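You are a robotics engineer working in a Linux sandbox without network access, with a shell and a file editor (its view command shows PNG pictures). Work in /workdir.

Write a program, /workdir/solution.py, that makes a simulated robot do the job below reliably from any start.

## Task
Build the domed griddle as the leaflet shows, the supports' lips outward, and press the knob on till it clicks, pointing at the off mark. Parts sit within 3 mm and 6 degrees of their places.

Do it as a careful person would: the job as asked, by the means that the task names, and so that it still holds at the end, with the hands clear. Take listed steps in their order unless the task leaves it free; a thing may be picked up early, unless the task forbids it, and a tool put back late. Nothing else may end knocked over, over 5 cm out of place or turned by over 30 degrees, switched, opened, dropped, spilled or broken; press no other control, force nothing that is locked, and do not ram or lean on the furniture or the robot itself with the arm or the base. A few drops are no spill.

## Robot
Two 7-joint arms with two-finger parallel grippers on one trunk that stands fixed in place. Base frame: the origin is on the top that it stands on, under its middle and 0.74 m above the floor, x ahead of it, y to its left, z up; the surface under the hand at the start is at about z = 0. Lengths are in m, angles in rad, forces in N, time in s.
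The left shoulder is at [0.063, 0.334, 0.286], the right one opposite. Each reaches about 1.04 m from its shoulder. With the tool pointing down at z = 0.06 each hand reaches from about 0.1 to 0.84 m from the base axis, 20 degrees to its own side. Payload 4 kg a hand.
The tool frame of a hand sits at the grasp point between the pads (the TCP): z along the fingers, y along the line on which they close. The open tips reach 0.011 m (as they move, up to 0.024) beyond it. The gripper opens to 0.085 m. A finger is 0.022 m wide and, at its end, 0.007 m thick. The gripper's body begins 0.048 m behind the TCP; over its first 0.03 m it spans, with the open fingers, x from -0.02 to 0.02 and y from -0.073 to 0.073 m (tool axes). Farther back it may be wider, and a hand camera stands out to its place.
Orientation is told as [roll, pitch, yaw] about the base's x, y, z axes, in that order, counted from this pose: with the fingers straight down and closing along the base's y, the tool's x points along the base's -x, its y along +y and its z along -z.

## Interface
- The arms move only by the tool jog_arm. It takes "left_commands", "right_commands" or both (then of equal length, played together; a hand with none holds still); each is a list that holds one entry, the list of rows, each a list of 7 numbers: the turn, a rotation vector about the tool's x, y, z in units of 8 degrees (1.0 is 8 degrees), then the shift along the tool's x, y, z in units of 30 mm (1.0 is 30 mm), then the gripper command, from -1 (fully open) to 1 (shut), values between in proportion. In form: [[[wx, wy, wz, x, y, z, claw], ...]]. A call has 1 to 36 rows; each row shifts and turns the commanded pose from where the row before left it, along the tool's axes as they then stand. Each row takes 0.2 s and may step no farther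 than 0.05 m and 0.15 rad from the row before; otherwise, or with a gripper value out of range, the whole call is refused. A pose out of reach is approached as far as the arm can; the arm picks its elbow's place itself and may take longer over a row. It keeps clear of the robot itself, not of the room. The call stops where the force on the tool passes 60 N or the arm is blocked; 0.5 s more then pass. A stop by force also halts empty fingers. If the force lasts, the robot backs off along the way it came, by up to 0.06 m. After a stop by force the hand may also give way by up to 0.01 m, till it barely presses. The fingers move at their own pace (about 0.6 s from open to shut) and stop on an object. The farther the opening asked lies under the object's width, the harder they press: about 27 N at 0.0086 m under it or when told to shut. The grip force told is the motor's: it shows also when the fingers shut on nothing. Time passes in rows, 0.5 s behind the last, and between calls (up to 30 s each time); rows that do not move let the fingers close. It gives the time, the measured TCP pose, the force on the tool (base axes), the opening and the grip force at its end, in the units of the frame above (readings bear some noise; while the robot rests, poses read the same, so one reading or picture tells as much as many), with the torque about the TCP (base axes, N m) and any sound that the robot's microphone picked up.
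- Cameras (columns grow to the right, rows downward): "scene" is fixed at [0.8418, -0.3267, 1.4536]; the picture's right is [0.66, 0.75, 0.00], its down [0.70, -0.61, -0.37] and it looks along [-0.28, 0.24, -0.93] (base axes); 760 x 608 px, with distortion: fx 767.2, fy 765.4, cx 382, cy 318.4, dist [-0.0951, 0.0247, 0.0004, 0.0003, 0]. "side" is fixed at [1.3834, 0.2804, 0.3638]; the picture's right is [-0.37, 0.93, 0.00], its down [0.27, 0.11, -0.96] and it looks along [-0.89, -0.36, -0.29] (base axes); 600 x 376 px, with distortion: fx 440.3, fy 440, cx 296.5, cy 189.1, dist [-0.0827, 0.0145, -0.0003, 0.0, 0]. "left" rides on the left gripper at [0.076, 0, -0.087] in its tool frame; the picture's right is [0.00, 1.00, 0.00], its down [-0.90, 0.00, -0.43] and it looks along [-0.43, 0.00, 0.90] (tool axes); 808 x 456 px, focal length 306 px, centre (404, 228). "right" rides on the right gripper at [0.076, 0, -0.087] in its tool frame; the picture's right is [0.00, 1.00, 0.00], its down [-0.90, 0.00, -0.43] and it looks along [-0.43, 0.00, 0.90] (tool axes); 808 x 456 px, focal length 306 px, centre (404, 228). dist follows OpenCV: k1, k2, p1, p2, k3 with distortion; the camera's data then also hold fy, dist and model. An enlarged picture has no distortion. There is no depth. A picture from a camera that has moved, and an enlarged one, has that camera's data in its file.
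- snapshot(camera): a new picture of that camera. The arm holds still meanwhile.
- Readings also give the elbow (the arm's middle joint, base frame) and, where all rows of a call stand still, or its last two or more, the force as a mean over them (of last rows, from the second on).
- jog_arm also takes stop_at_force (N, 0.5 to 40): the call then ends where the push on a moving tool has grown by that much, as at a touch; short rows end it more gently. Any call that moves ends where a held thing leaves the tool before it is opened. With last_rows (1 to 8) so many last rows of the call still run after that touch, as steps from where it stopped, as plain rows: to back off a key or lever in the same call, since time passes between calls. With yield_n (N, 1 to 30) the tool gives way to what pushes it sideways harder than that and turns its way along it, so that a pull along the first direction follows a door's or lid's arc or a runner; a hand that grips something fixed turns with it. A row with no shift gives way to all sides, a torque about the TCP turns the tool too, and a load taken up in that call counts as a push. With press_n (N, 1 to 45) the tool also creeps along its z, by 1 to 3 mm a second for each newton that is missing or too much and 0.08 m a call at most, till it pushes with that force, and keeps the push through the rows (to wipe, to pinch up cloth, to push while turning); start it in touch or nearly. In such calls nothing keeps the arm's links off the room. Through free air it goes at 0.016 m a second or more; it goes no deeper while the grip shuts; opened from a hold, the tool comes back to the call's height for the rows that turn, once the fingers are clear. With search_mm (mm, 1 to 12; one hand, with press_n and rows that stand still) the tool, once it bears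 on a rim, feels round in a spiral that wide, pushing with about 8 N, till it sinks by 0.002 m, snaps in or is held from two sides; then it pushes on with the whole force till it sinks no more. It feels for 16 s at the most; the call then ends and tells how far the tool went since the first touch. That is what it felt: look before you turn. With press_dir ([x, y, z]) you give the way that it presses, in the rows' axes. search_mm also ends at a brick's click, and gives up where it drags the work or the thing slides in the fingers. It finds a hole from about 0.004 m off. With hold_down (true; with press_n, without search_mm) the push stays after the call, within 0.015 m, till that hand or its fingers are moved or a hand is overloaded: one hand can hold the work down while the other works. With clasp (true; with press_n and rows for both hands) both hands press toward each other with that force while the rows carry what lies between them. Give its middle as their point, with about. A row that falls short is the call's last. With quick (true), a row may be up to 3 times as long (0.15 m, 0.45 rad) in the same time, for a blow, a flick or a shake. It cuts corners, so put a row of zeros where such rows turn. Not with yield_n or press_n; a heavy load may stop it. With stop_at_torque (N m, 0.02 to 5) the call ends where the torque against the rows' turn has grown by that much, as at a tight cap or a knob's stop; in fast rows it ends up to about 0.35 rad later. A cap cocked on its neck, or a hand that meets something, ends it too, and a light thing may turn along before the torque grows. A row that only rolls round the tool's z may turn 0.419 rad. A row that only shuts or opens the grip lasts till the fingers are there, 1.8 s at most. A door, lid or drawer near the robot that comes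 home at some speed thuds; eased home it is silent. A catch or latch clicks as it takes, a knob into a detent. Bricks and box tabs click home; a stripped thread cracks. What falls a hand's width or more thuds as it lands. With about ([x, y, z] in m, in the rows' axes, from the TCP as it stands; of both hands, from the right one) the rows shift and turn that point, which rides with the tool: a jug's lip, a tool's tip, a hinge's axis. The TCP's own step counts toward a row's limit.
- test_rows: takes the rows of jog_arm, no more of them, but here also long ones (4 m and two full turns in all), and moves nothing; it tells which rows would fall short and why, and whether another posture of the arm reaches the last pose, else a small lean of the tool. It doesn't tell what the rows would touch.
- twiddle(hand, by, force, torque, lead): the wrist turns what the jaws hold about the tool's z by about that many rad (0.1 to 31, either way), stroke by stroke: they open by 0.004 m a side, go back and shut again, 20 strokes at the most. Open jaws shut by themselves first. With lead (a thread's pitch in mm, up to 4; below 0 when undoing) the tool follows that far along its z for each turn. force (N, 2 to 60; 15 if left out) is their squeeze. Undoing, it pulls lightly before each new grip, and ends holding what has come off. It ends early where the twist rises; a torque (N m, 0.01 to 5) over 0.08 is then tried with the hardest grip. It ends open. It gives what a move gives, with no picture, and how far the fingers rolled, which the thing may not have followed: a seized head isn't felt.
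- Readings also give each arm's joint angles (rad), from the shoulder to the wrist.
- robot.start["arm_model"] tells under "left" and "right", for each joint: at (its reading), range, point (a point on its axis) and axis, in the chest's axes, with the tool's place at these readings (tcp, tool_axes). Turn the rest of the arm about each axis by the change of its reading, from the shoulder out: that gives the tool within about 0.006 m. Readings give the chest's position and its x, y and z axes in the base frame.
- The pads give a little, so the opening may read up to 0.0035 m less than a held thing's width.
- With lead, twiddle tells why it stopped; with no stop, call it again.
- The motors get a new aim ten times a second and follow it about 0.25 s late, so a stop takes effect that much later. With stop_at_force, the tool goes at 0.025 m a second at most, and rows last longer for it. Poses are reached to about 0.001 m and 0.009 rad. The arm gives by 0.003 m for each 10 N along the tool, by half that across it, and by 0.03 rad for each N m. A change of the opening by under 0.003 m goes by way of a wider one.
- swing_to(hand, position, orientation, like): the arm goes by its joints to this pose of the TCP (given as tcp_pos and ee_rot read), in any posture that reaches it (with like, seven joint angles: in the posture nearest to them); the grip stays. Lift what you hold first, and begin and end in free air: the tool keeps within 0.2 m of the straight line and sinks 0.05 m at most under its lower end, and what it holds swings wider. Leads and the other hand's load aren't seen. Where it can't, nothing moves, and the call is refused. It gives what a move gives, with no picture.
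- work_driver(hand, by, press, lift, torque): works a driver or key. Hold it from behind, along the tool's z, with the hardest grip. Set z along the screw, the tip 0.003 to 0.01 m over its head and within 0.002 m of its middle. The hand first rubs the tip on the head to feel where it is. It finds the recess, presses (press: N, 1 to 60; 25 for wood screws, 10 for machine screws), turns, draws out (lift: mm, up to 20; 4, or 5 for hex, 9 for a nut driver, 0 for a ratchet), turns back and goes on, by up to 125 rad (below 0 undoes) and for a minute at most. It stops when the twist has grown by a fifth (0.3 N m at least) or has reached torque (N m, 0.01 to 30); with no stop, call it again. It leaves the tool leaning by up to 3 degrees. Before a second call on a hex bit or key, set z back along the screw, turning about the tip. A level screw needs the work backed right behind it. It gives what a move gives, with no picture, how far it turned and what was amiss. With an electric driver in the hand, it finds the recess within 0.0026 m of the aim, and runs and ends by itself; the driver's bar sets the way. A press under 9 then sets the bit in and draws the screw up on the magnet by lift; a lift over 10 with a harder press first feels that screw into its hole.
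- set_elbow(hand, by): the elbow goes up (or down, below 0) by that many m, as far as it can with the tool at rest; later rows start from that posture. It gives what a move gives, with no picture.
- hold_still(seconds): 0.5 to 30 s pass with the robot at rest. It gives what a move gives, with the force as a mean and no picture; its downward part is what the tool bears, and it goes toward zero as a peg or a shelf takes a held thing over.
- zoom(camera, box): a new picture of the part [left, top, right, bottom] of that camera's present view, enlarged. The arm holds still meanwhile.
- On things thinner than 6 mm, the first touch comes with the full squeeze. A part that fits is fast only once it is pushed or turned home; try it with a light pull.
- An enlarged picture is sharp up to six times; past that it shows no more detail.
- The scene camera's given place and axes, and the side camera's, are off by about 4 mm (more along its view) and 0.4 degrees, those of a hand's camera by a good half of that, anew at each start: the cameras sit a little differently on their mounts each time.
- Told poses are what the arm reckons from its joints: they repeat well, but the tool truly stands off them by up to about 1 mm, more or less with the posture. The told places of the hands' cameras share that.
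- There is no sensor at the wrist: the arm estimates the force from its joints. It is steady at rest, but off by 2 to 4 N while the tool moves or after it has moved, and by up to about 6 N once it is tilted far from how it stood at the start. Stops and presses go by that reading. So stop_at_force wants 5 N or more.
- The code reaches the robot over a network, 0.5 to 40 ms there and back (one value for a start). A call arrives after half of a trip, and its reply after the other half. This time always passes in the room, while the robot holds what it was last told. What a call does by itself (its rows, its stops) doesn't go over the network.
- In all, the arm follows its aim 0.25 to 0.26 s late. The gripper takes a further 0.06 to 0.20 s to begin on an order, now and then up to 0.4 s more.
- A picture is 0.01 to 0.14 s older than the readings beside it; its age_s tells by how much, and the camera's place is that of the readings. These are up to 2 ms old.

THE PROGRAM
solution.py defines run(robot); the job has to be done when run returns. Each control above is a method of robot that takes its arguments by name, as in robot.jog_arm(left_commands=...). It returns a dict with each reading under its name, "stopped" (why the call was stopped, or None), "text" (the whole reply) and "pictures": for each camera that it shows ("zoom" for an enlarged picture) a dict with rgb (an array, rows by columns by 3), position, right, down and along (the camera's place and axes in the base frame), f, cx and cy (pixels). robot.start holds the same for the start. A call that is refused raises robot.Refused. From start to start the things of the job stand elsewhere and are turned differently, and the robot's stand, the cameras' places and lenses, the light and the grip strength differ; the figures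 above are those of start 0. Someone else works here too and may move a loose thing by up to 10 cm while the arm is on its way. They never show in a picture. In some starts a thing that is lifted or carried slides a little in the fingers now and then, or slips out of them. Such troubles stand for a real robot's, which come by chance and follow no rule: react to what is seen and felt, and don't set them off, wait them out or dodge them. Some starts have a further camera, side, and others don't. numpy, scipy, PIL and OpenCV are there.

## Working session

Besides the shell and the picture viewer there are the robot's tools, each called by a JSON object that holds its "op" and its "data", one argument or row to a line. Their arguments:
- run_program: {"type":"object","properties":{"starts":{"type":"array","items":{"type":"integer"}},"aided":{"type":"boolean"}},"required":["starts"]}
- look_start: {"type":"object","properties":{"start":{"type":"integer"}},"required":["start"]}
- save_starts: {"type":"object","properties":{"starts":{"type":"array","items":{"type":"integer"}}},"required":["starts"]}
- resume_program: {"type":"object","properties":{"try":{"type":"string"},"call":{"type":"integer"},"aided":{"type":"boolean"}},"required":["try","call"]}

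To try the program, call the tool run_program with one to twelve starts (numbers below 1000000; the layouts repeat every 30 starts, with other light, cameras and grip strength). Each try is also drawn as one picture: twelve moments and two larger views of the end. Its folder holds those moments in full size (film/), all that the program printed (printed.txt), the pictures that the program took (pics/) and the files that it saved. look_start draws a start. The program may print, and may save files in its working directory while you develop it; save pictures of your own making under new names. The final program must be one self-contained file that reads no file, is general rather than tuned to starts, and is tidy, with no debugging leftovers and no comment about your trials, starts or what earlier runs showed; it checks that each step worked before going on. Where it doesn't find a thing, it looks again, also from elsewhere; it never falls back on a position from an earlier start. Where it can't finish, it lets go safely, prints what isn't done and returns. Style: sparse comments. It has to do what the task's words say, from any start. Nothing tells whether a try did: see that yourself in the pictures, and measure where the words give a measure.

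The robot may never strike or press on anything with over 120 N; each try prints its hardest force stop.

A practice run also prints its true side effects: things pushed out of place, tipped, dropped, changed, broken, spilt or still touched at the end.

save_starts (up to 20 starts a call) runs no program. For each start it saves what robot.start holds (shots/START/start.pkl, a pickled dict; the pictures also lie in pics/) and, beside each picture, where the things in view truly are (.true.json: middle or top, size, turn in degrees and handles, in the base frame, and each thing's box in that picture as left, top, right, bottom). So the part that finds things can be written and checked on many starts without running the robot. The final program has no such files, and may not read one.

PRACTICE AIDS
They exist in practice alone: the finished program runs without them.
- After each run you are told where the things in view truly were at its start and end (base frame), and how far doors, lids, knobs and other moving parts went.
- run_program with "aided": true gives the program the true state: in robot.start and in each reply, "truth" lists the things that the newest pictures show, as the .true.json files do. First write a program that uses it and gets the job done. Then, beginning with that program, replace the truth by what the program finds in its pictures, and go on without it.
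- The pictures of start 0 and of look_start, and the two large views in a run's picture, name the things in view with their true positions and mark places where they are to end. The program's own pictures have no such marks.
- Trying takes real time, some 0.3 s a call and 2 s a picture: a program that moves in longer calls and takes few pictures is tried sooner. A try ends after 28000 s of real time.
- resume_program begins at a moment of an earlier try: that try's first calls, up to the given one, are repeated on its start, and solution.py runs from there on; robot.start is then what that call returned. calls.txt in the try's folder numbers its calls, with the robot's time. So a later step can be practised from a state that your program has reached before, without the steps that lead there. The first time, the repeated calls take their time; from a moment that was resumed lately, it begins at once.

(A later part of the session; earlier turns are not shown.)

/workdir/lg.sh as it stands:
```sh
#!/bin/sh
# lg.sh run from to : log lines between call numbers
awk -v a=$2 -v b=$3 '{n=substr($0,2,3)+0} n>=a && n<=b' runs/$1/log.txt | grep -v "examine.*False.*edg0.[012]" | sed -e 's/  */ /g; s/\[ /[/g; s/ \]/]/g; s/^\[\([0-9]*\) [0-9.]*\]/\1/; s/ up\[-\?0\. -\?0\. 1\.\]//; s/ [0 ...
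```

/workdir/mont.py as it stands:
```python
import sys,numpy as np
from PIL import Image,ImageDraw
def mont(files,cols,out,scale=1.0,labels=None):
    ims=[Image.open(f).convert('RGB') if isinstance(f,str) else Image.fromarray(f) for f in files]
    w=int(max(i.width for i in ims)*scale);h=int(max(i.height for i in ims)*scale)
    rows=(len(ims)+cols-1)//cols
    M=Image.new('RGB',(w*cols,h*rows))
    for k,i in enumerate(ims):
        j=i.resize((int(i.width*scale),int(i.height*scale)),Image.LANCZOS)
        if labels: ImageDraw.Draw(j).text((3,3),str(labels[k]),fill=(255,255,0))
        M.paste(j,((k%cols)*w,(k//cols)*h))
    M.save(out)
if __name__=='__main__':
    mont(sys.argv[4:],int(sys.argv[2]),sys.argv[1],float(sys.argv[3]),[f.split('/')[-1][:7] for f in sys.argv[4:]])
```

{"op": "run_program", "data": {
  "starts": [2,4,6,8,9,10,14,16,17,18,24,29],
  "aided": true
}}

```text
start 2: the program ran to its end; ended at 527 s after 296 calls; force stops 0; side effects: none; picture: runs/019_start2/film.png
truly, at the start (base frame, m): griddle base middle [0.281, 0.113, 0.034], turned -84.0 degrees; burner body middle [0.187, -0.151, 0.016], turned 99.0 degrees; flame ring middle [0.102, -0.117, 0.011], turned 175.0 degrees; burner cap middle [0.497, -0.299, 0.009], turned 27.0 degrees; dome support middle [0.357, -0.15, 0.026], turned -173.0 degrees; dome support middle [0.411, -0.048, 0.026], turned 101.0 degrees; dome support middle [0.434, -0.178, 0.026], turned 77.0 degrees; griddle dome middle [0.284, 0.458, 0.028], turned 20.0 degrees; control knob middle [0.26, -0.103, 0.011], turned -115.0 degrees; leaflet middle [0.571, 0.078, 0.133], turned -89.0 degrees
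truly, at the end (base frame, m): griddle base middle [0.281, 0.113, 0.034], turned -84.0 degrees; burner body middle [0.303, 0.107, 0.04], turned -85.0 degrees; burner cap middle [0.302, 0.115, 0.072], turned 106.0 degrees; dome support middle [0.263, 0.026, 0.067], turned -115.0 degrees; dome support middle [0.399, 0.124, 0.067], turned 6.0 degrees; dome support middle [0.246, 0.194, 0.067], turned 126.0 degrees; griddle dome middle [0.303, 0.115, 0.11], turned 96.0 degrees; control knob middle [0.176, 0.102, 0.052], turned -83.0 degrees; leaflet middle [0.571, 0.078, 0.133], turned -89.0 degrees
Trouble: the cap slipped out of the fingers
Trouble: the support slipped out of the fingers
Trouble: the support slipped out of the fingers
Trouble: the support slipped out of the fingers
The griddle is built.
calls 296 clock 527.2

start 4: the program ran to its end; ended at 447 s after 249 calls; force stops 0; side effects: none; picture: runs/019_start4/film.png
truly, at the start (base frame, m): griddle base middle [0.278, -0.248, 0.034], turned -93.0 degrees; burner body middle [0.105, -0.566, 0.016], turned 12.0 degrees; flame ring middle [0.312, -0.432, 0.011], turned 119.0 degrees; burner cap middle [0.253, -0.653, 0.009], turned -158.0 degrees; dome support middle [0.509, -0.431, 0.026], turned 148.0 degrees; dome support middle [0.338, -0.514, 0.026], turned -5.0 degrees; dome support middle [0.484, -0.56, 0.026], turned 138.0 degrees; griddle dome middle [0.21, 0.107, 0.028], turned -88.0 degrees; control knob middle [0.269, -0.509, 0.011], turned -67.0 degrees; leaflet middle [0.565, -0.135, 0.133], turned -92.0 degrees
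truly, at the end (base frame, m): griddle base middle [0.278, -0.248, 0.034], turned -93.0 degrees; burner body middle [0.3, -0.256, 0.04], turned -92.0 degrees; flame ring middle [0.299, -0.249, 0.059], turned 130.0 degrees; burner cap middle [0.299, -0.249, 0.072], turned -173.0 degrees; dome support middle [0.248, -0.331, 0.067], turned -123.0 degrees; dome support middle [0.398, -0.254, 0.067], turned -3.0 degrees; dome support middle [0.256, -0.163, 0.067], turned 117.0 degrees; griddle dome middle [0.301, -0.25, 0.11], turned -92.0 degrees; control knob middle [0.173, -0.243, 0.052], turned -93.0 degrees; leaflet middle [0.565, -0.135, 0.133], turned -92.0 degrees
Trouble: the cap slipped out of the fingers
Trouble: the cap isn't gripped
Trouble: the cap isn't where it was
Trouble: the knob slipped out of the fingers
The griddle is built.
calls 249 clock 447.2

start 6: the program ran to its end; ended at 878 s after 421 calls; force stops 0; side effects: none; picture: runs/019_start6/film.png
truly, at the start (base frame, m): griddle base middle [0.3, 0.134, 0.034], turned -89.0 degrees; burner body middle [0.115, -0.053, 0.016], turned -28.0 degrees; flame ring middle [0.252, -0.193, 0.011], turned 25.0 degrees; burner cap middle [0.312, -0.058, 0.009], turned -129.0 degrees; dome support middle [0.607, -0.105, 0.026], turned -149.0 degrees; dome support middle [0.511, -0.114, 0.026], turned 51.0 degrees; dome support middle [0.28, -0.283, 0.026], turned -57.0 degrees; griddle dome middle [0.364, 0.453, 0.028], turned 74.0 degrees; control knob middle [0.349, -0.173, 0.011], turned -21.0 degrees; leaflet middle [0.614, 0.15, 0.133], turned -90.0 degrees
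truly, at the end (base frame, m): griddle base middle [0.3, 0.135, 0.034], turned -89.0 degrees; burner body middle [0.322, 0.128, 0.04], turned -88.0 degrees; flame ring middle [0.322, 0.135, 0.059], turned 16.0 degrees; burner cap middle [0.322, 0.135, 0.072], turned 171.0 degrees; dome support middle [0.276, 0.05, 0.067], turned -119.0 degrees; dome support middle [0.272, 0.218, 0.067], turned 121.0 degrees; dome support middle [0.42, 0.138, 0.067], turned 1.0 degrees; griddle dome middle [0.323, 0.136, 0.11], turned 91.0 degrees; control knob middle [0.194, 0.133, 0.052], turned -89.0 degrees; leaflet middle [0.614, 0.15, 0.133], turned -90.0 degrees
Trouble: the body slipped out of the fingers
Trouble: the ring isn't gripped
Trouble: the ring isn't where it was
Trouble: the ring slipped out of the fingers
Trouble: the ring isn't where it was
Trouble: the cap slipped out of the fingers
Trouble: the support slipped out of the fingers
Trouble: the support slipped out of the fingers
The griddle is built.
calls 421 clock 878.2

start 8: the program ran to its end; ended at 493 s after 290 calls; force stops 0; side effects: none; picture: runs/019_start8/film.png
truly, at the start (base frame, m): griddle base middle [0.542, 0.021, 0.034], turned -175.0 degrees; burner body middle [0.16, 0.141, 0.016], turned -134.0 degrees; flame ring middle [0.285, 0.094, 0.011], turned 72.0 degrees; burner cap middle [0.348, -0.069, 0.009], turned -137.0 degrees; dome support middle [0.262, -0.028, 0.026], turned -6.0 degrees; dome support middle [0.16, -0.115, 0.026], turned -146.0 degrees; dome support middle [0.108, -0.247, 0.026], turned -117.0 degrees; griddle dome middle [0.848, -0.077, 0.028], turned 93.0 degrees; control knob middle [0.182, -0.067, 0.011], turned -175.0 degrees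; leaflet middle [0.564, -0.353, 0.133], turned -176.0 degrees
truly, at the end (base frame, m): griddle base middle [0.542, 0.021, 0.034], turned -175.0 degrees; burner body middle [0.537, -0.002, 0.04], turned -175.0 degrees; flame ring middle [0.544, -0.001, 0.059], turned 53.0 degrees; burner cap middle [0.544, -0.001, 0.072], turned -48.0 degrees; dome support middle [0.623, 0.053, 0.067], turned 35.0 degrees; dome support middle [0.552, -0.098, 0.067], turned -85.0 degrees; dome support middle [0.455, 0.04, 0.067], turned 154.0 degrees; griddle dome middle [0.543, -0.002, 0.11], turned 5.0 degrees; control knob middle [0.533, 0.126, 0.052], turned -175.0 degrees; leaflet middle [0.564, -0.353, 0.133], turned -176.0 degrees
Trouble: the ring slipped out of the fingers
Trouble: the cap slipped out of the fingers
Trouble: the cap isn't where it was
Trouble: the support slipped out of the fingers
The griddle is built.
calls 290 clock 492.5

start 9: the program ran to its end; ended at 543 s after 309 calls; force stops 0; side effects: none; picture: runs/019_start9/film.png
truly, at the start (base frame, m): griddle base middle [0.449, 0.038, 0.034], turned 165.0 degrees; burner body middle [0.195, -0.336, 0.016], turned -86.0 degrees; flame ring middle [0.112, 0.004, 0.011], turned 9.0 degrees; burner cap middle [0.25, -0.114, 0.009], turned 67.0 degrees; dome support middle [0.333, -0.193, 0.026], turned 30.0 degrees; dome support middle [0.22, -0.185, 0.031], turned 0.0 degrees; dome support middle [0.12, -0.267, 0.026], turned -150.0 degrees; griddle dome middle [0.777, -0.044, 0.028], turned 106.0 degrees; control knob middle [0.242, -0.016, 0.011], turned -160.0 degrees; leaflet middle [0.501, -0.35, 0.133], turned -178.0 degrees
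truly, at the end (base frame, m): griddle base middle [0.449, 0.038, 0.034], turned 165.0 degrees; burner body middle [0.436, 0.018, 0.04], turned 165.0 degrees; flame ring middle [0.443, 0.016, 0.059], turned 37.0 degrees; burner cap middle [0.444, 0.015, 0.072], turned 111.0 degrees; dome support middle [0.374, 0.085, 0.067], turned 135.0 degrees; dome support middle [0.537, 0.042, 0.067], turned 15.0 degrees; dome support middle [0.419, -0.078, 0.067], turned -105.0 degrees; griddle dome middle [0.444, 0.016, 0.11], turned 165.0 degrees; control knob middle [0.476, 0.14, 0.052], turned 165.0 degrees; leaflet middle [0.501, -0.35, 0.133], turned -178.0 degrees
Trouble: the support slipped out of the fingers
Trouble: the support slipped out of the fingers
Trouble: the support slipped out of the fingers
The griddle is built.
calls 309 clock 542.7

start 10: the program ran to its end; ended at 105 s after 22 calls; force stops 0; side effects: none; picture: runs/019_start10/film.png
truly, at the start (base frame, m): griddle base middle [0.456, -0.091, 0.034], turned -179.0 degrees; burner body middle [0.184, 0.085, 0.016], turned -146.0 degrees; flame ring middle [0.254, -0.109, 0.011], turned -106.0 degrees; burner cap middle [0.257, -0.019, 0.009], turned 156.0 degrees; dome support middle [0.259, -0.258, 0.007], turned 164.0 degrees; dome support middle [0.163, -0.281, 0.026], turned 177.0 degrees; dome support middle [0.108, -0.266, 0.026], turned -146.0 degrees; griddle dome middle [0.761, -0.026, 0.028], turned -135.0 degrees; control knob middle [0.142, -0.075, 0.011], turned 50.0 degrees; leaflet middle [0.542, -0.369, 0.133], turned 178.0 degrees
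truly, at the end (base frame, m): griddle base middle [0.456, -0.091, 0.034], turned -179.0 degrees; burner body middle [0.184, 0.085, 0.016], turned -146.0 degrees; flame ring middle [0.254, -0.109, 0.011], turned -106.0 degrees; burner cap middle [0.257, -0.019, 0.009], turned 156.0 degrees; dome support middle [0.259, -0.258, 0.007], turned 164.0 degrees; dome support middle [0.163, -0.281, 0.026], turned 177.0 degrees; dome support middle [0.108, -0.266, 0.026], turned -146.0 degrees; griddle dome middle [0.761, -0.026, 0.028], turned -135.0 degrees; control knob middle [0.142, -0.075, 0.011], turned 50.0 degrees; leaflet middle [0.542, -0.369, 0.133], turned 178.0 degrees
Trouble: no grip suits the body
Trouble: a place can't be looked at
Trouble: a place can't be looked at
Trouble: a place can't be looked at
Trouble: a place can't be looked at
Trouble: a place can't be looked at
Trouble: a place can't be looked at
Trouble: a place can't be looked at
Trouble: a place can't be looked at
Trouble: a place can't be looked at
Trouble: a place can't be looked at
Trouble: a place can't be looked at
Trouble: a place can't be looked at
Trouble: a place can't be looked at
Trouble: a place can't be looked at
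Trouble: a place can't be looked at
Trouble: a place can't be looked at
Trouble: a place can't be looked at
Trouble: a place can't be looked at
Trouble: a place can't be looked at
Not done: body, ring, cap, support, knob, dome
calls 22 clock 104.9

start 14: the program ran to its end; ended at 427 s after 246 calls; force stops 0; side effects: none; picture: runs/019_start14/film.png
truly, at the start (base frame, m): griddle base middle [0.468, 0.012, 0.034], turned -17.0 degrees; burner body middle [0.218, -0.01, 0.016], turned 15.0 degrees; flame ring middle [0.221, 0.112, 0.011], turned -178.0 degrees; burner cap middle [0.187, -0.099, 0.009], turned 100.0 degrees; dome support middle [0.354, -0.211, 0.026], turned -141.0 degrees; dome support middle [0.315, -0.343, 0.026], turned 118.0 degrees; dome support middle [0.242, -0.272, 0.026], turned -164.0 degrees; griddle dome middle [0.801, 0.046, 0.028], turned 166.0 degrees; control knob middle [0.263, -0.121, 0.011], turned 143.0 degrees; leaflet middle [0.561, -0.351, 0.133], turned 178.0 degrees
truly, at the end (base frame, m): griddle base middle [0.468, 0.012, 0.034], turned -17.0 degrees; burner body middle [0.481, 0.032, 0.04], turned -17.0 degrees; flame ring middle [0.475, 0.033, 0.059], turned 134.0 degrees; burner cap middle [0.475, 0.033, 0.072], turned 173.0 degrees; dome support middle [0.38, 0.012, 0.067], turned -167.0 degrees; dome support middle [0.503, 0.126, 0.067], turned 72.0 degrees; dome support middle [0.541, -0.037, 0.067], turned -47.0 degrees; griddle dome middle [0.473, 0.034, 0.11], turned 163.0 degrees; control knob middle [0.437, -0.088, 0.052], turned -17.0 degrees; leaflet middle [0.561, -0.351, 0.133], turned 178.0 degrees
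Trouble: the support slipped out of the fingers
The griddle is built.
calls 246 clock 427.1

start 16: the program ran to its end; ended at 606 s after 317 calls; force stops 0; side effects: none; picture: runs/019_start16/film.png
truly, at the start (base frame, m): griddle base middle [0.505, -0.06, 0.034], turned 23.0 degrees; burner body middle [0.167, 0.02, 0.016], turned 90.0 degrees; flame ring middle [0.015, -0.131, 0.011], turned -14.0 degrees; burner cap middle [0.28, 0.065, 0.009], turned -115.0 degrees; dome support middle [0.307, -0.136, 0.026], turned 1.0 degrees; dome support middle [0.288, -0.077, 0.026], turned -34.0 degrees; dome support middle [0.231, -0.268, 0.026], turned 138.0 degrees; griddle dome middle [0.814, -0.062, 0.028], turned 93.0 degrees; control knob middle [0.208, -0.06, 0.011], turned 161.0 degrees; leaflet middle [0.495, -0.359, 0.133], turned 180.0 degrees
truly, at the end (base frame, m): griddle base middle [0.505, -0.06, 0.034], turned 23.0 degrees; burner body middle [0.502, -0.037, 0.04], turned 22.0 degrees; flame ring middle [0.496, -0.04, 0.059], turned 22.0 degrees; burner cap middle [0.496, -0.04, 0.072], turned -152.0 degrees; dome support middle [0.593, -0.051, 0.067], turned -8.0 degrees; dome support middle [0.459, 0.051, 0.067], turned 113.0 degrees; dome support middle [0.437, -0.116, 0.067], turned -127.0 degrees; griddle dome middle [0.496, -0.037, 0.11], turned 22.0 degrees; control knob middle [0.546, -0.157, 0.052], turned 22.0 degrees; leaflet middle [0.495, -0.359, 0.133], turned 180.0 degrees
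Trouble: the body slipped out of the fingers
Trouble: the support slipped out of the fingers
Trouble: the support slipped out of the fingers
Trouble: the dome doesn't sit right
~~~^^^^^^^^^^^^^^^^^^^^^^^^^^^^^^
  File "solution.py", line 2047, in g
    try: r = f(*a, **k)
             ~^^^^^^^^^
  File "solution.py", line 1166, in plan_carry
    if room.leeway(apply_each(np.array(path[3:-1]), dome.shape.points[::8]), 0.005, [dome]).min(initial=9) < 1:
                   ~~~~~~~~~~^^^^^^^^^^^^^^^^^^^^^^^^^^^^^^^^^^^^^^^^^^^^^^
  File "solution.py", line 66, in apply_each
    return points @ poses[:, :3, :3].transpose(0, 2, 1) + poses[:, None, :3, 3]
                    ~~~~~^^^^^^^^^^^
IndexError: too many indices for array: array is 1-dimensional, but 3 were indexed

calls 317 clock 606.3

start 17: the program ran to its end; ended at 447 s after 240 calls; force stops 0; side effects: none; picture: runs/019_start17/film.png
truly, at the start (base frame, m): griddle base middle [0.438, 0.095, 0.034], turned 15.0 degrees; burner body middle [0.206, 0.084, 0.016], turned 16.0 degrees; flame ring middle [0.118, 0.025, 0.011], turned 81.0 degrees; burner cap middle [0.078, -0.147, 0.009], turned 37.0 degrees; dome support middle [0.261, -0.112, 0.026], turned -45.0 degrees; dome support middle [0.22, -0.185, 0.031], turned 0.0 degrees; dome support middle [0.228, -0.233, 0.026], turned 72.0 degrees; griddle dome middle [0.887, -0.102, 0.028], turned -75.0 degrees; control knob middle [0.197, -0.006, 0.011], turned -103.0 degrees; leaflet middle [0.494, -0.361, 0.133], turned 178.0 degrees
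truly, at the end (base frame, m): griddle base middle [0.439, 0.061, 0.034], turned 17.0 degrees; burner body middle [0.44, 0.083, 0.049], turned 24.0 degrees; flame ring middle [0.118, 0.025, 0.011], turned 81.0 degrees; burner cap middle [0.078, -0.147, 0.009], turned 37.0 degrees; dome support middle [0.261, -0.112, 0.026], turned -45.0 degrees; dome support middle [0.22, -0.185, 0.031], turned 0.0 degrees; dome support middle [0.228, -0.233, 0.026], turned 72.0 degrees; griddle dome middle [0.887, -0.102, 0.028], turned -75.0 degrees; control knob middle [0.197, -0.006, 0.011], turned -103.0 degrees; leaflet middle [0.494, -0.361, 0.133], turned 178.0 degrees
Trouble: the body slipped out of the fingers
Trouble: the body isn't gripped
Trouble: the body isn't gripped
Trouble: the body isn't gripped
Trouble: the body isn't gripped
Trouble: the body isn't gripped
Trouble: the body isn't gripped
Trouble: the body isn't gripped
Trouble: the body isn't gripped
Trouble: the body isn't gripped
Trouble: the body isn't gripped
Trouble: the body isn't gripped
Trouble: the body isn't gripped
Trouble: the body isn't gripped
Trouble: the body isn't gripped
Trouble: the body isn't gripped
Trouble: the body isn't gripped
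Trouble: the body isn't gripped
Trouble: the body isn't gripped
Trouble: the body isn't gripped
Not done: body, ring, cap, support, knob, dome
calls 240 clock 446.6

start 18: the program ran to its end; ended at 759 s after 363 calls; force stops 0; side effects: none; picture: runs/019_start18/film.png
truly, at the start (base frame, m): griddle base middle [0.336, 0.145, 0.034], turned -133.0 degrees; burner body middle [0.153, 0.078, 0.016], turned -132.0 degrees; flame ring middle [0.239, -0.202, 0.011], turned -31.0 degrees; burner cap middle [0.077, -0.153, 0.009], turned -137.0 degrees; dome support middle [0.191, -0.005, 0.026], turned 55.0 degrees; dome support middle [0.125, -0.009, 0.026], turned -163.0 degrees; dome support middle [0.19, -0.281, 0.026], turned 82.0 degrees; griddle dome middle [0.587, 0.371, 0.028], turned 60.0 degrees; control knob middle [0.059, 0.095, 0.011], turned 157.0 degrees; leaflet middle [0.552, -0.024, 0.133], turned -137.0 degrees
truly, at the end (base frame, m): griddle base middle [0.336, 0.145, 0.034], turned -133.0 degrees; burner body middle [0.348, 0.124, 0.04], turned -133.0 degrees; flame ring middle [0.353, 0.128, 0.059], turned -47.0 degrees; burner cap middle [0.353, 0.128, 0.072], turned -167.0 degrees; dome support middle [0.424, 0.063, 0.067], turned -43.0 degrees; dome support middle [0.26, 0.101, 0.067], turned -163.0 degrees; dome support middle [0.374, 0.224, 0.067], turned 77.0 degrees; griddle dome middle [0.353, 0.13, 0.11], turned 47.0 degrees; control knob middle [0.258, 0.216, 0.052], turned -132.0 degrees; leaflet middle [0.552, -0.024, 0.133], turned -137.0 degrees
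Trouble: the body slipped out of the fingers
Trouble: the body slipped out of the fingers
Trouble: the body slipped out of the fingers
Trouble: the ring slipped out of the fingers
Trouble: the cap slipped out of the fingers
Trouble: the support slipped out of the fingers
The griddle is built.
calls 363 clock 758.8

start 24: the program ran to its end; ended at 256 s after 136 calls; force stops 0; side effects: none; picture: runs/019_start24/film.png
truly, at the start (base frame, m): griddle base middle [0.318, 0.141, 0.034], turned -133.0 degrees; burner body middle [0.073, 0.078, 0.016], turned -90.0 degrees; flame ring middle [0.055, -0.089, 0.011], turned -127.0 degrees; burner cap middle [0.207, -0.293, 0.009], turned 48.0 degrees; dome support middle [0.258, -0.074, 0.031], turned -135.0 degrees; dome support middle [0.315, -0.187, 0.026], turned 100.0 degrees; dome support middle [0.252, -0.187, 0.026], turned -95.0 degrees; griddle dome middle [0.558, 0.347, 0.028], turned -139.0 degrees; control knob middle [0.212, 0.024, 0.011], turned -127.0 degrees; leaflet middle [0.517, -0.028, 0.133], turned -135.0 degrees
truly, at the end (base frame, m): griddle base middle [0.318, 0.141, 0.034], turned -133.0 degrees; burner body middle [0.329, 0.121, 0.04], turned -132.0 degrees; flame ring middle [0.333, 0.126, 0.059], turned -78.0 degrees; burner cap middle [0.232, -0.473, 0.009], turned 43.0 degrees; dome support middle [0.258, -0.074, 0.031], turned -135.0 degrees; dome support middle [0.315, -0.187, 0.026], turned 100.0 degrees; dome support middle [0.252, -0.187, 0.026], turned -95.0 degrees; griddle dome middle [0.558, 0.347, 0.028], turned -139.0 degrees; control knob middle [0.212, 0.024, 0.011], turned -127.0 degrees
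Trouble: the cap slipped out of the fingers
Trouble: no grip suits the cap
Trouble: no grip suits the cap
Trouble: no grip suits the cap
Trouble: no grip suits the cap
Trouble: no grip suits the cap
Trouble: no grip suits the cap
Trouble: no grip suits the cap
Trouble: no grip suits the cap
Trouble: no grip suits the cap
Trouble: no grip suits the cap
Trouble: no grip suits the cap
Trouble: no grip suits the cap
Trouble: no grip suits the cap
Trouble: no grip suits the cap
Trouble: no grip suits the cap
Trouble: no grip suits the cap
Trouble: no grip suits the cap
Trouble: no grip suits the cap
Trouble: no grip suits the cap
Not done: cap, support, knob, dome
calls 136 clock 255.9

start 29: the program ran to its end; ended at 1265 s after 509 calls; force stops 0; side effects: none; picture: runs/019_start29/film.png
truly, at the start (base frame, m): griddle base middle [0.407, -0.01, 0.034], turned -178.0 degrees; burner body middle [0.169, 0.029, 0.016], turned 112.0 degrees; flame ring middle [0.143, 0.146, 0.011], turned 151.0 degrees; burner cap middle [-0.005, -0.125, 0.009], turned 29.0 degrees; dome support middle [0.442, -0.201, 0.026], turned 161.0 degrees; dome support middle [0.278, -0.216, 0.026], turned -131.0 degrees; dome support middle [0.126, -0.282, 0.026], turned 67.0 degrees; griddle dome middle [0.773, 0.072, 0.028], turned 142.0 degrees; control knob middle [0.247, 0.027, 0.011], turned -158.0 degrees; leaflet middle [0.451, -0.366, 0.133], turned 178.0 degrees
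truly, at the end (base frame, m): griddle base middle [0.407, -0.01, 0.034], turned -178.0 degrees; burner body middle [0.401, -0.032, 0.04], turned -178.0 degrees; flame ring middle [0.408, -0.031, 0.059], turned 78.0 degrees; burner cap middle [-0.137, 0.027, 0.009], turned 85.0 degrees; dome support middle [0.442, -0.201, 0.026], turned 161.0 degrees; dome support middle [0.278, -0.216, 0.026], turned -131.0 degrees; dome support middle [0.126, -0.282, 0.026], turned 67.0 degrees; griddle dome middle [0.773, 0.072, 0.028], turned 142.0 degrees; control knob middle [0.247, 0.027, 0.011], turned -158.0 degrees
Trouble: the cap isn't gripped
Trouble: the cap isn't where it was
Trouble: the cap slipped out of the fingers
Trouble: the cap isn't where it was
Trouble: the cap is nowhere to be seen
Trouble: the cap isn't where it was
Trouble: the cap is nowhere to be seen
Trouble: the cap is nowhere to be seen
Trouble: the cap isn't where it was
Trouble: the cap isn't where it was
Trouble: the cap is nowhere to be seen
Trouble: the cap isn't where it was
Trouble: the cap isn't where it was
Trouble: the cap isn't where it was
Trouble: the cap is nowhere to be seen
Trouble: the cap isn't where it was
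Trouble: the cap isn't where it was
Trouble: the cap is nowhere to be seen
Trouble: the cap isn't where it was
Trouble: the cap isn't where it was
Not done: cap, support, knob, dome
calls 509 clock 1264.8
```

```bash
cd /workdir && ./lg.sh 019_start10 14 22 150 | uniq | head -40; echo ------; ./lg.sh 019_start17 24 62 170
```

```text
14 . swing 0 r[474.3 -19.7 194.8] F[-0.4 -0.2 0.1] g0.0853 dq0.04 
15 > comb body
17 . swing 0 r[436.5 -74.1 232.2] F[-1.5 -2.1 0.1] g0.0853 dq0.01 
18 > comb body
18 examine body True col0.15 edg0.60 [1102.2 168.3 25.9] yaw-168.4 up[0.5 -0.87 0.] ERR[915.6 66.4 13.3] dyaw-22.4 tilt0
18 examine body False col0.19 edg0.39 [564.2 -245.8 12.1] yaw5.9 up[0.14 0.82 0.56] ERR[387. -343.3 6.] dyaw151.9 tilt0
18 examine body False col0.25 edg0.32 [509.5 -213.6 52.] yaw3.0 up[0.07 0.82 0.56] ERR[332.5 -311.4 45.5] dyaw149.0 tilt0
18 examine body False col0.05 edg0.39 [376.8 -200.8 52.1] yaw-14.0 up[-0.35 0.75 0.56] ERR[199.2 -300.6 42.6] dyaw132.0 tilt0
19 plan_move body NONE
19 > study body
20 . swing 0 l[1004.7 151.9 101.9] F[-1. 0.3 -0.3] g0.0853 dq0.05 
22 examine body True col0.60 edg0.42 [1129.1 182.1 25.9] yaw-177.5 up[-0.5 -0.87 -0.] ERR[939.8 80.9 6.4] dyaw-31.5 tilt0
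22 plan_move body NONE
22 ! fit_part no grip suits the body
22 > fit_part body
22 plan_move body NONE
22 > study body
22 ! study a place can't be looked at
22 ! fit_part a place can't be looked at
22 > fit_part body
22 plan_move body NONE
22 > study body
22 ! study a place can't be looked at
22 ! fit_part a place can't be looked at
22 > fit_part body
22 plan_move body NONE
22 > study body
22 ! study a place can't be looked at
22 ! fit_part a place can't be looked at
22 > fit_part body
22 plan_move body NONE
22 > study body
22 ! study a place can't be looked at
22 ! fit_part a place can't be looked at
22 > fit_part body
22 plan_move body NONE
22 > study body
22 ! study a place can't be looked at
22 ! fit_part a place can't be looked at
22 > fit_part body
------
24 . swing 0 r[426.9 118.4 149.3] F[-1.8 -0.2 -1.9] g0.0511 dq0.01 
24 FORCED DROP body [426.9 118.4 149.3]
27 . jog_a 2 r[426.9 118.4 149.1] F[-1.1 -0.4 -1.1] g0.0 
27 ! fit_part the body slipped out of the fingers
28 . jog_a 1 r[426.9 118.4 149.1] F[-1.1 -0.2 -1.2] g0.0118 
28 > fit_part body
29 . swing 0 r[452.9 118.4 195.1] F[-2.2 -0.4 -0.7] g0.0118 dq0.02 
30 > comb body
30 examine body False col-0.56 edg0.33 [420.9 -8.1 52.1] yaw-145.9 up[-0.42 -0.72 0.56] ERR[-21.5 -142.4 10.2] dyaw-166.9 tilt19
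30 examine body True col0.52 edg0.47 [432.7 111.9 24.] yaw23.7 ERR[-1.9 -3.3 -8.] dyaw2.7 tilt19
30 examine body True col0.52 edg0.47 [432.7 111.9 24.] yaw23.7 ERR[-1.9 -3.3 -8.] dyaw2.7 tilt19
30 examine body True col0.52 edg0.48 [439.7 114. 39.9] yaw27.4 ERR[4.8 -0.8 7.9] dyaw6.4 tilt19
30 examine body False col0.27 edg0.41 [588.1 43.3 66.1] yaw-74.4 up[-0.5 0.87 -0.01] ERR[133.3 -84.6 14.5] dyaw-95.4 tilt19
31 plan_move body right goal[431.7 117.6 24.] yaw15.2 c1.6 w0.0518 lean0
31 > study body
32 . swing 0 r[437.3 114.8 160.] F[-1.4 -0.1 -1.2] g0.0118 dq0.01 
34 examine body True col0.63 edg0.39 [440.2 113.5 40.] yaw22.2 ERR[5.6 -1.9 8.] dyaw1.2 tilt19
34 plan_move body right goal[431.7 117.6 24.] yaw15.2 c1.5 w0.0518 lean0
34 > take
35 . jog_a 1 r[437.5 114.6 160.] F[-1.5 0.1 -1.2] g0.0655 
36 . swing 0 r[440.3 113.6 129.7] F[-1.3 -1. -1.9] g0.0655 dq0.02 
37 examine body True col0.60 edg0.35 [440.3 114.1 40.] yaw21.6 ERR[5.7 -1.3 8.] dyaw0.6 tilt19
38 . jog_a 1 r[440.4 113.6 129.9] F[-1.1 -0.7 -1.4] g0.0655 
39 . jog_a 12 stop_=7 r[440.1 113.9 80.1] F[-0.4 0.9 1.1] g0.0655 
40 . jog_a 1 r[436.5 128.2 87.1] F[-4.9 16.8 5.] g0.0118 
40 ! take the body isn't gripped
40 ! fit_part the body isn't gripped
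41 . jog_a 1 r[436.6 128.1 86.9] F[-2.3 -0.7 -1.1] g0.0241 
42 . jog_a 5 r[440.7 114.8 144.8] F[-1.6 -0.1 -1.4] g0.0241 
42 > fit_part body
42 plan_move body right goal[431.7 117.6 24.] yaw15.2 c1.5 w0.0518 lean0
42 > study body
43 . swing 0 r[445.5 116.5 175.8] F[-1.9 -0.5 -2.9] g0.0241 dq0.02 
45 examine body True col0.61 edg0.45 [439.1 112.5 40.] yaw21.6 ERR[4.5 -1. 8.] dyaw-0.4 tilt18
45 plan_move body right goal[431.7 117.6 24.] yaw15.2 c1.5 w0.0518 lean0
45 > take
46 . jog_a 1 r[445.3 116.7 175.7] F[-2.1 -1.6 -2.6] g0.0651 
47 . swing 0 r[438.6 112.7 129.8] F[-2.6 -1.5 -0.9] g0.0651 dq0.01 
48 examine body True col0.61 edg0.37 [439.6 112.3 40.] yaw22.7 ERR[5. -1. 8.] dyaw0.7 tilt18
49 . jog_a 1 r[440.5 112.5 130.5] F[-1.9 -0.9 -1.2] g0.0651 
50 . jog_a 12 stop_=7 r[439.8 112.2 79.9] F[-3.2 -0.8 -1.5] g0.0651 
51 . jog_a 1 r[435.5 125.6 86.4] F[-4.3 14.2 4.1] g0.0126 
51 ! take the body isn't gripped
51 ! fit_part the body isn't gripped
52 . jog_a 1 r[435.3 126.5 85.9] F[-2.6 -1.4 -0.8] g0.0248 
53 . jog_a 5 r[439.8 114.3 144.4] F[-2.4 -1.1 -1.] g0.0252 
53 > fit_part body
53 plan_move body right goal[431.7 117.6 24.] yaw15.2 c1.5 w0.0518 lean0
53 > study body
54 . swing 0 r[444.5 114.5 176.] F[-1.8 -1.3 -1.6] g0.0252 dq0.02 
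56 examine body True col0.59 edg0.44 [438.6 109.5 39.9] yaw21.8 ERR[4. -0.9 7.9] dyaw-0.2 tilt18
56 plan_move body right goal[431.7 117.6 24.] yaw15.2 c1.5 w0.0518 lean0
56 > take
57 . jog_a 1 r[444.1 115.1 175.6] F[-1.8 -1.1 -1.1] g0.0648 
58 . swing 0 r[438.7 109.4 129.6] F[-1.1 -1. -1.3] g0.0648 dq0.01 
59 examine body True col0.60 edg0.36 [439.5 109.3 39.9] yaw23.0 ERR[4.9 -1. 7.9] dyaw1.0 tilt18
60 . jog_a 1 r[439.5 109.6 129.6] F[-0.7 -1.2 -0.6] g0.0651 
61 . jog_a 12 stop_=7 r[439.5 109.9 79.8] F[-2. -0.3 0.8] g0.0648 
62 . jog_a 1 r[435.4 122.1 85.] F[-4.8 12.5 2.7] g0.0133 
62 ! take the body isn't gripped
62 ! fit_part the body isn't gripped
```

```bash
cd /workdir && ./lg.sh 019_start10 0 13 150 | grep -v swing | head -30; cd runs; python3 ../mont.py ../v/a.png 2 0.72 019_start17/f034_*body.jpg 019_start17/f037_*body.jpg 019_start10/pics/000_scene.png $(ls 019_start10/f018_*body.jpg | head -1); ls 019_start10/pics | head -30
```

```text
0 spotted base [455.8 -98.5 0.1] yaw-179.2 ERR[-0.2 -7.5 2.6] dyaw-0.2 tilt0
0 spotted dome [750.4 -32.7 -0.] yaw45.5 ERR[-10.6 -6.7 -0.7] dyaw-179.5 tilt0
0 spotted leaflet [536. -372.2 0.] yaw178.3 ERR[-6. -3.5 -0.5] dyaw0.3 tilt0
0 spotted rack [210.9 -190. 0.] yaw5.4 
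0 spotted ring [246. -116. 0.] yaw0.0 ERR[-8. -7. 0.] dyaw106.0 tilt0
0 spotted support [258. -260. 0.] yaw0.0 ERR[-1. -2. 18.8] dyaw-164.0 tilt90
0 spotted support [162. -284. 0.] yaw0.0 ERR[-1. -3. -0.1] dyaw-177.0 tilt0
0 spotted support [102. -272. 0.] yaw0.0 ERR[-6. -6. -0.1] dyaw146.0 tilt0
0 spotted cap [250. -28. 0.] yaw0.0 ERR[-7. -9. -0.5] dyaw-156.0 tilt0
0 spotted knob [138. -88. 0.] yaw0.0 ERR[-4. -13. -0.7] dyaw-50.0 tilt0
6 calibrate left [-1.4 -0.6 -2.3] [-0.0053 -0.038 -0.0645] share0.75 [455.9 -90.4 0.] yaw-179.6 ERR[-0.1 0.6 2.5] dyaw-0.6 tilt0
13 calibrate right [-0.6 0.1 -0.1] [-0.0218 -0.0749 -0.0139] share0.82 [456.2 -90.1 0.] yaw-179.2 ERR[0.2 0.9 2.5] dyaw-0.2 tilt0
13 > fit_part body
000_left.json
000_left.png
000_right.json
000_right.png
000_scene.json
000_scene.png
000_side.json
000_side.png
003_left.json
003_left.png
006_left.json
006_left.png
009_left.json
009_left.png
013_right.json
013_right.png
016_right.json
016_right.png
019_right.json
019_right.png
021_right.json
021_right.png
022_scene.json
022_scene.png
024_right.json
024_right.png
025_scene.json
025_scene.png
027_left.json
027_left.png
```

View /workdir/v/a.png

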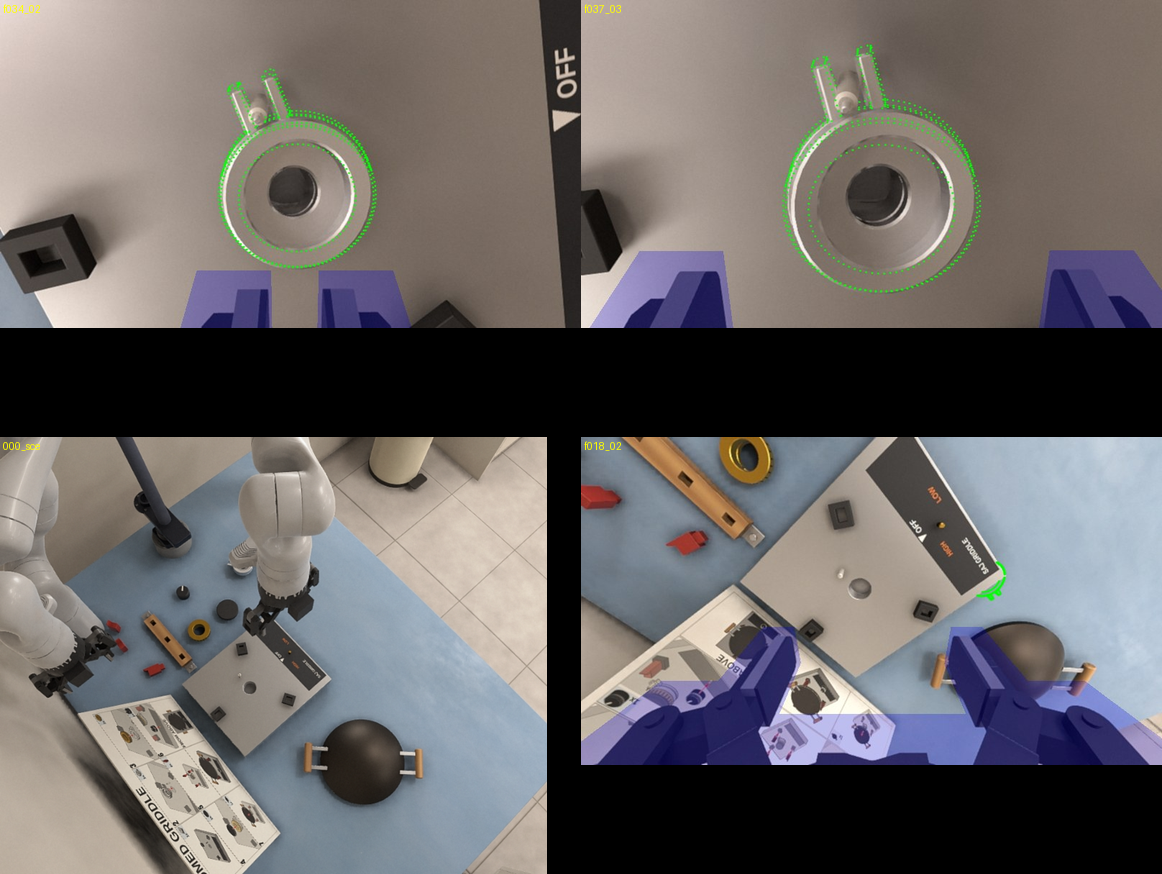

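```bash
cd /workdir && ./lg.sh 019_start24 66 86 150 | grep -v "\. swing\|fit \[" | uniq | head -36; echo -----; ./lg.sh 019_start29 62 112 150 | grep -v "\. swing\|fit \[" | uniq| head -50; echo ----; ./lg.sh 019_start16 305 317 170 | head -24
```

```text
66 examine cap True col0.72 edg0.79 [206.4 -294. 0.2] yaw0.2 up[-0.01 -0.01 1.] ERR[-0.5 -0.9 -0.3] dyaw-47.8 tilt0
67 . jog_a 1 l[220.1 -285.7 114.5] F[2.4 -0.2 -0.4] g0.0688 
68 . jog_a 19 stop_=7 l[212.5 -289.3 27.1] F[1.1 -0.4 1.2] g0.0685 
69 . jog_a 1 l[212.7 -289.9 28.2] F[0.4 -0.7 0.7] g0.0561 
70 . jog_a 7 l[221.2 -284.4 114.1] F[1. -0.8 -3.1] g0.0561 
71 route left 3
73 ! fit_part the cap slipped out of the fingers
74 . jog_a 1 l[264.7 -199.8 186.9] F[0.9 -0.8 0.5] g0.0121 
74 > fit_part cap
75 route left 2
78 > comb cap
78 examine cap True col0.80 edg0.73 [231.9 -473.4 0.1] yaw-0.2 ERR[-0.1 -0.4 -0.4] dyaw-43.2 tilt0
78 examine cap False col-0.13 edg0.31 [408. 56.9 67.8] yaw-48.5 up[-0. 1. -0.] ERR[169.7 524.3 58.8] dyaw-91.5 tilt0
78 examine cap False col-0.50 edg0.30 [264.7 63.8 67.8] yaw-73.2 up[-0. 1. 0.] ERR[24.5 534.3 58.8] dyaw-116.2 tilt0
79 plan_move cap NONE
79 > study cap
82 examine cap True col0.76 edg0.60 [230.8 -474.3 0.2] yaw-1.3 up[-0. -0.01 1.] ERR[-1.2 -1.2 -0.3] dyaw-44.3 tilt0
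82 plan_move cap NONE
82 ! fit_part no grip suits the cap
82 > fit_part cap
82 plan_move cap NONE
82 > study cap
85 examine cap True col0.72 edg0.60 [230.8 -473.7 0.3] yaw-1.6 up[-0. -0.01 1.] ERR[-1.2 -0.7 -0.2] dyaw-44.6 tilt0
85 plan_move cap NONE
85 ! fit_part no grip suits the cap
85 > fit_part cap
85 plan_move cap NONE
85 > study cap
-----
62 . jog_a 1 l[-11. -132.8 128.5] F[0.3 -0.3 -0.6] g0.0691 
64 examine cap True col0.85 edg0.55 [-4.8 -124.6 0.] yaw-1.0 ERR[0.2 0.4 -0.5] dyaw-30.0 tilt0
65 . jog_a 1 l[-5.5 -125.1 115.4] F[-0.1 -0.3 1.1] g0.0691 
66 . jog_a 19 stop_=7 l[-5. -124.6 29.9] F[-0.3 -1.6 -0.5] g0.0691 
67 . jog_a 1 l[-4.9 -124.4 29.6] F[0.4 -0.7 0.2] g0.0 
67 ! take the cap isn't gripped
67 ! fit_part the cap isn't gripped
68 . jog_a 1 l[-4.9 -124.4 29.6] F[1. -0.7 0.5] g0.0119 
69 . jog_a 9 l[-5.1 -124.4 141.] F[-0.3 -0.9 -0.6] g0.0119 
69 > fit_part cap
69 plan_move cap left goal[408.3 -31.4 63.6] yaw77.3 c2.1 w0.0556 lean0
69 > study cap
74 > forget cap
74 ! study the cap isn't where it was
74 ! fit_part the cap isn't where it was
74 > fit_part cap
76 > comb cap
76 examine cap True col0.85 edg0.72 [-90.9 -73.9 0.] yaw-0.1 ERR[0.1 1.1 -0.5] dyaw-34.1 tilt0
76 examine cap False col-0.08 edg0.34 [103.1 -180. 27.8] yaw-121.3 up[0. 1. -0.] ERR[186.9 -100.5 18.8] dyaw-155.3 tilt0
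77 plan_move cap left goal[408.3 -31.4 63.6] yaw17.3 c2.5 w0.0556 lean20
77 > study cap
80 examine cap True col0.81 edg0.49 [-91.2 -74. 0.1] yaw-1.3 ERR[-0.1 0.9 -0.4] dyaw-35.3 tilt0
80 plan_move cap left goal[408.3 -31.4 63.6] yaw32.3 c2.4 w0.0556 lean20
80 > take
81 . jog_a 1 l[-96.7 -107.6 123.6] F[-0.8 -2.1 -0.5] g0.0688 
83 examine cap True col0.81 edg0.49 [-91.4 -74.2 0.1] yaw-0.7 ERR[-0.3 0.7 -0.4] dyaw-34.7 tilt0
84 . jog_a 1 l[-95.6 -89.2 114.2] F[-1.1 -2.3 -1.6] g0.0688 
85 . jog_a 19 stop_=7 l[-92.6 -79.5 27.7] F[-0.4 0.7 -0.7] g0.0688 
86 . jog_a 1 l[-92.7 -79.8 27.8] F[-2.1 -0.9 -1.] g0.0554 
87 . jog_a 7 l[-96.4 -89.1 115.4] F[-0.8 -0.1 -2.1] g0.0554 
88 route left 2
89 FORCED DROP cap [-41.8 -84.6 172.4]
92 . jog_a 2 l[-42.7 -84.2 172.4] F[0.3 -1.1 -0.7] g0.0 
92 ! fit_part the cap slipped out of the fingers
93 . jog_a 1 l[-42.8 -84.2 172.4] F[0.4 -0.3 -0.7] g0.0119 
93 > fit_part cap
96 > comb cap
99 > comb cap
99 examine cap False col0.32 edg0.31 [7.8 -28.1 0.] yaw-0.2 ERR[144.8 -55.1 -0.5] dyaw-85.2 tilt180
99 examine cap False col-0.45 edg0.33 [54.1 283.9 0.] yaw0.3 ERR[191.1 256.9 -0.5] dyaw-84.7 tilt180
101 route right 3
105 > comb cap
105 examine cap False col-0.81 edg0.34 [28.4 -313.1 27.8] yaw-59.7 up[-0. 1. 0.] ERR[158. -344.4 18.8] dyaw-144.7 tilt180
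105 examine cap False col-0.27 edg0.51 [111. -297.6 27.8] yaw106.0 up[-0. 1. 0.] ERR[256.2 -322.2 18.8] dyaw21.0 tilt180
106 route left 2
109 > comb cap
109 examine cap False col-0.11 edg0.34 [38. 305. -0.] yaw0.1 ERR[175. 278. -0.5] dyaw-84.9 tilt180
109 examine cap False col-0.14 edg0.31 [345.3 -33.5 63.6] yaw-177.7 ERR[482.3 -60.5 63.1] dyaw97.3 tilt180
109 examine cap False col-0.15 edg0.43 [368.5 -23.2 67.8] yaw-31.1 up[-0. 1. 0.] ERR[501.1 -57.5 58.8] dyaw-116.1 tilt180
110 route left 3
----
306 measure_base [504. -59.5 -0.] yaw22.6 ERR[-1. 0.6 2.5] dyaw-0.4 tilt0 share0.68
306 dome fit [495.3 -39. 97.8] yaw22.5 ERR[-0.7 -1. 1.1] dyaw0.5 tilt0 share0.66
307 . test every row is in reach
308 . jog_a 3 l[613.3 17.2 130.5] F[1.7 2.9 -2.3] g0.0179 r[373.9 -84. 133.1] F[-3. 2.4 -2.3] g0.0179 
308 carry
309 . test every row is in reach
310 . jog_a 11 stop_=6 l[613.1 18. 116.] F[1.3 3.6 0.2] g0.0179 r[373.6 -84. 118.2] F[-2.8 3. 0.] g0.0179 STOP in row 10 (left hand): touch 
310 carry
311 . jog_a 1 l[613.2 16.8 115.9] F[0.6 2.5 -0.4] g0.0339 r[373.9 -83.8 118.3] F[-1.7 2.5 0.4] g0.0339 
312 . jog_a 6 l[609.5 24.9 181.5] F[0.7 1.6 -1.1] g0.0339 r[372.2 -79. 183.7] F[-0.5 5.4 -0.1] g0.0339 
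314 dome fit [494.7 -36.6 83.2] yaw22.3 ERR[-1.2 0.4 0.5] dyaw0.3 tilt0 share0.47
314 ! fit_dome the dome doesn't sit right
314 > fit_dome
315 . swing 0 l[631.8 328.7 340.1] F[0.5 1.1 0.2] g0.0339 dq0.01 
316 . swing 0 r[490.4 -62.2 306.] F[-0.5 2.7 1.6] g0.0339 dq0.02 
317 dome fit [495.8 -38.5 83.2] yaw22.4 ERR[-0.1 -1.5 0.5] dyaw0.4 tilt0 share0.63
317 Traceback (most recent call last):
```

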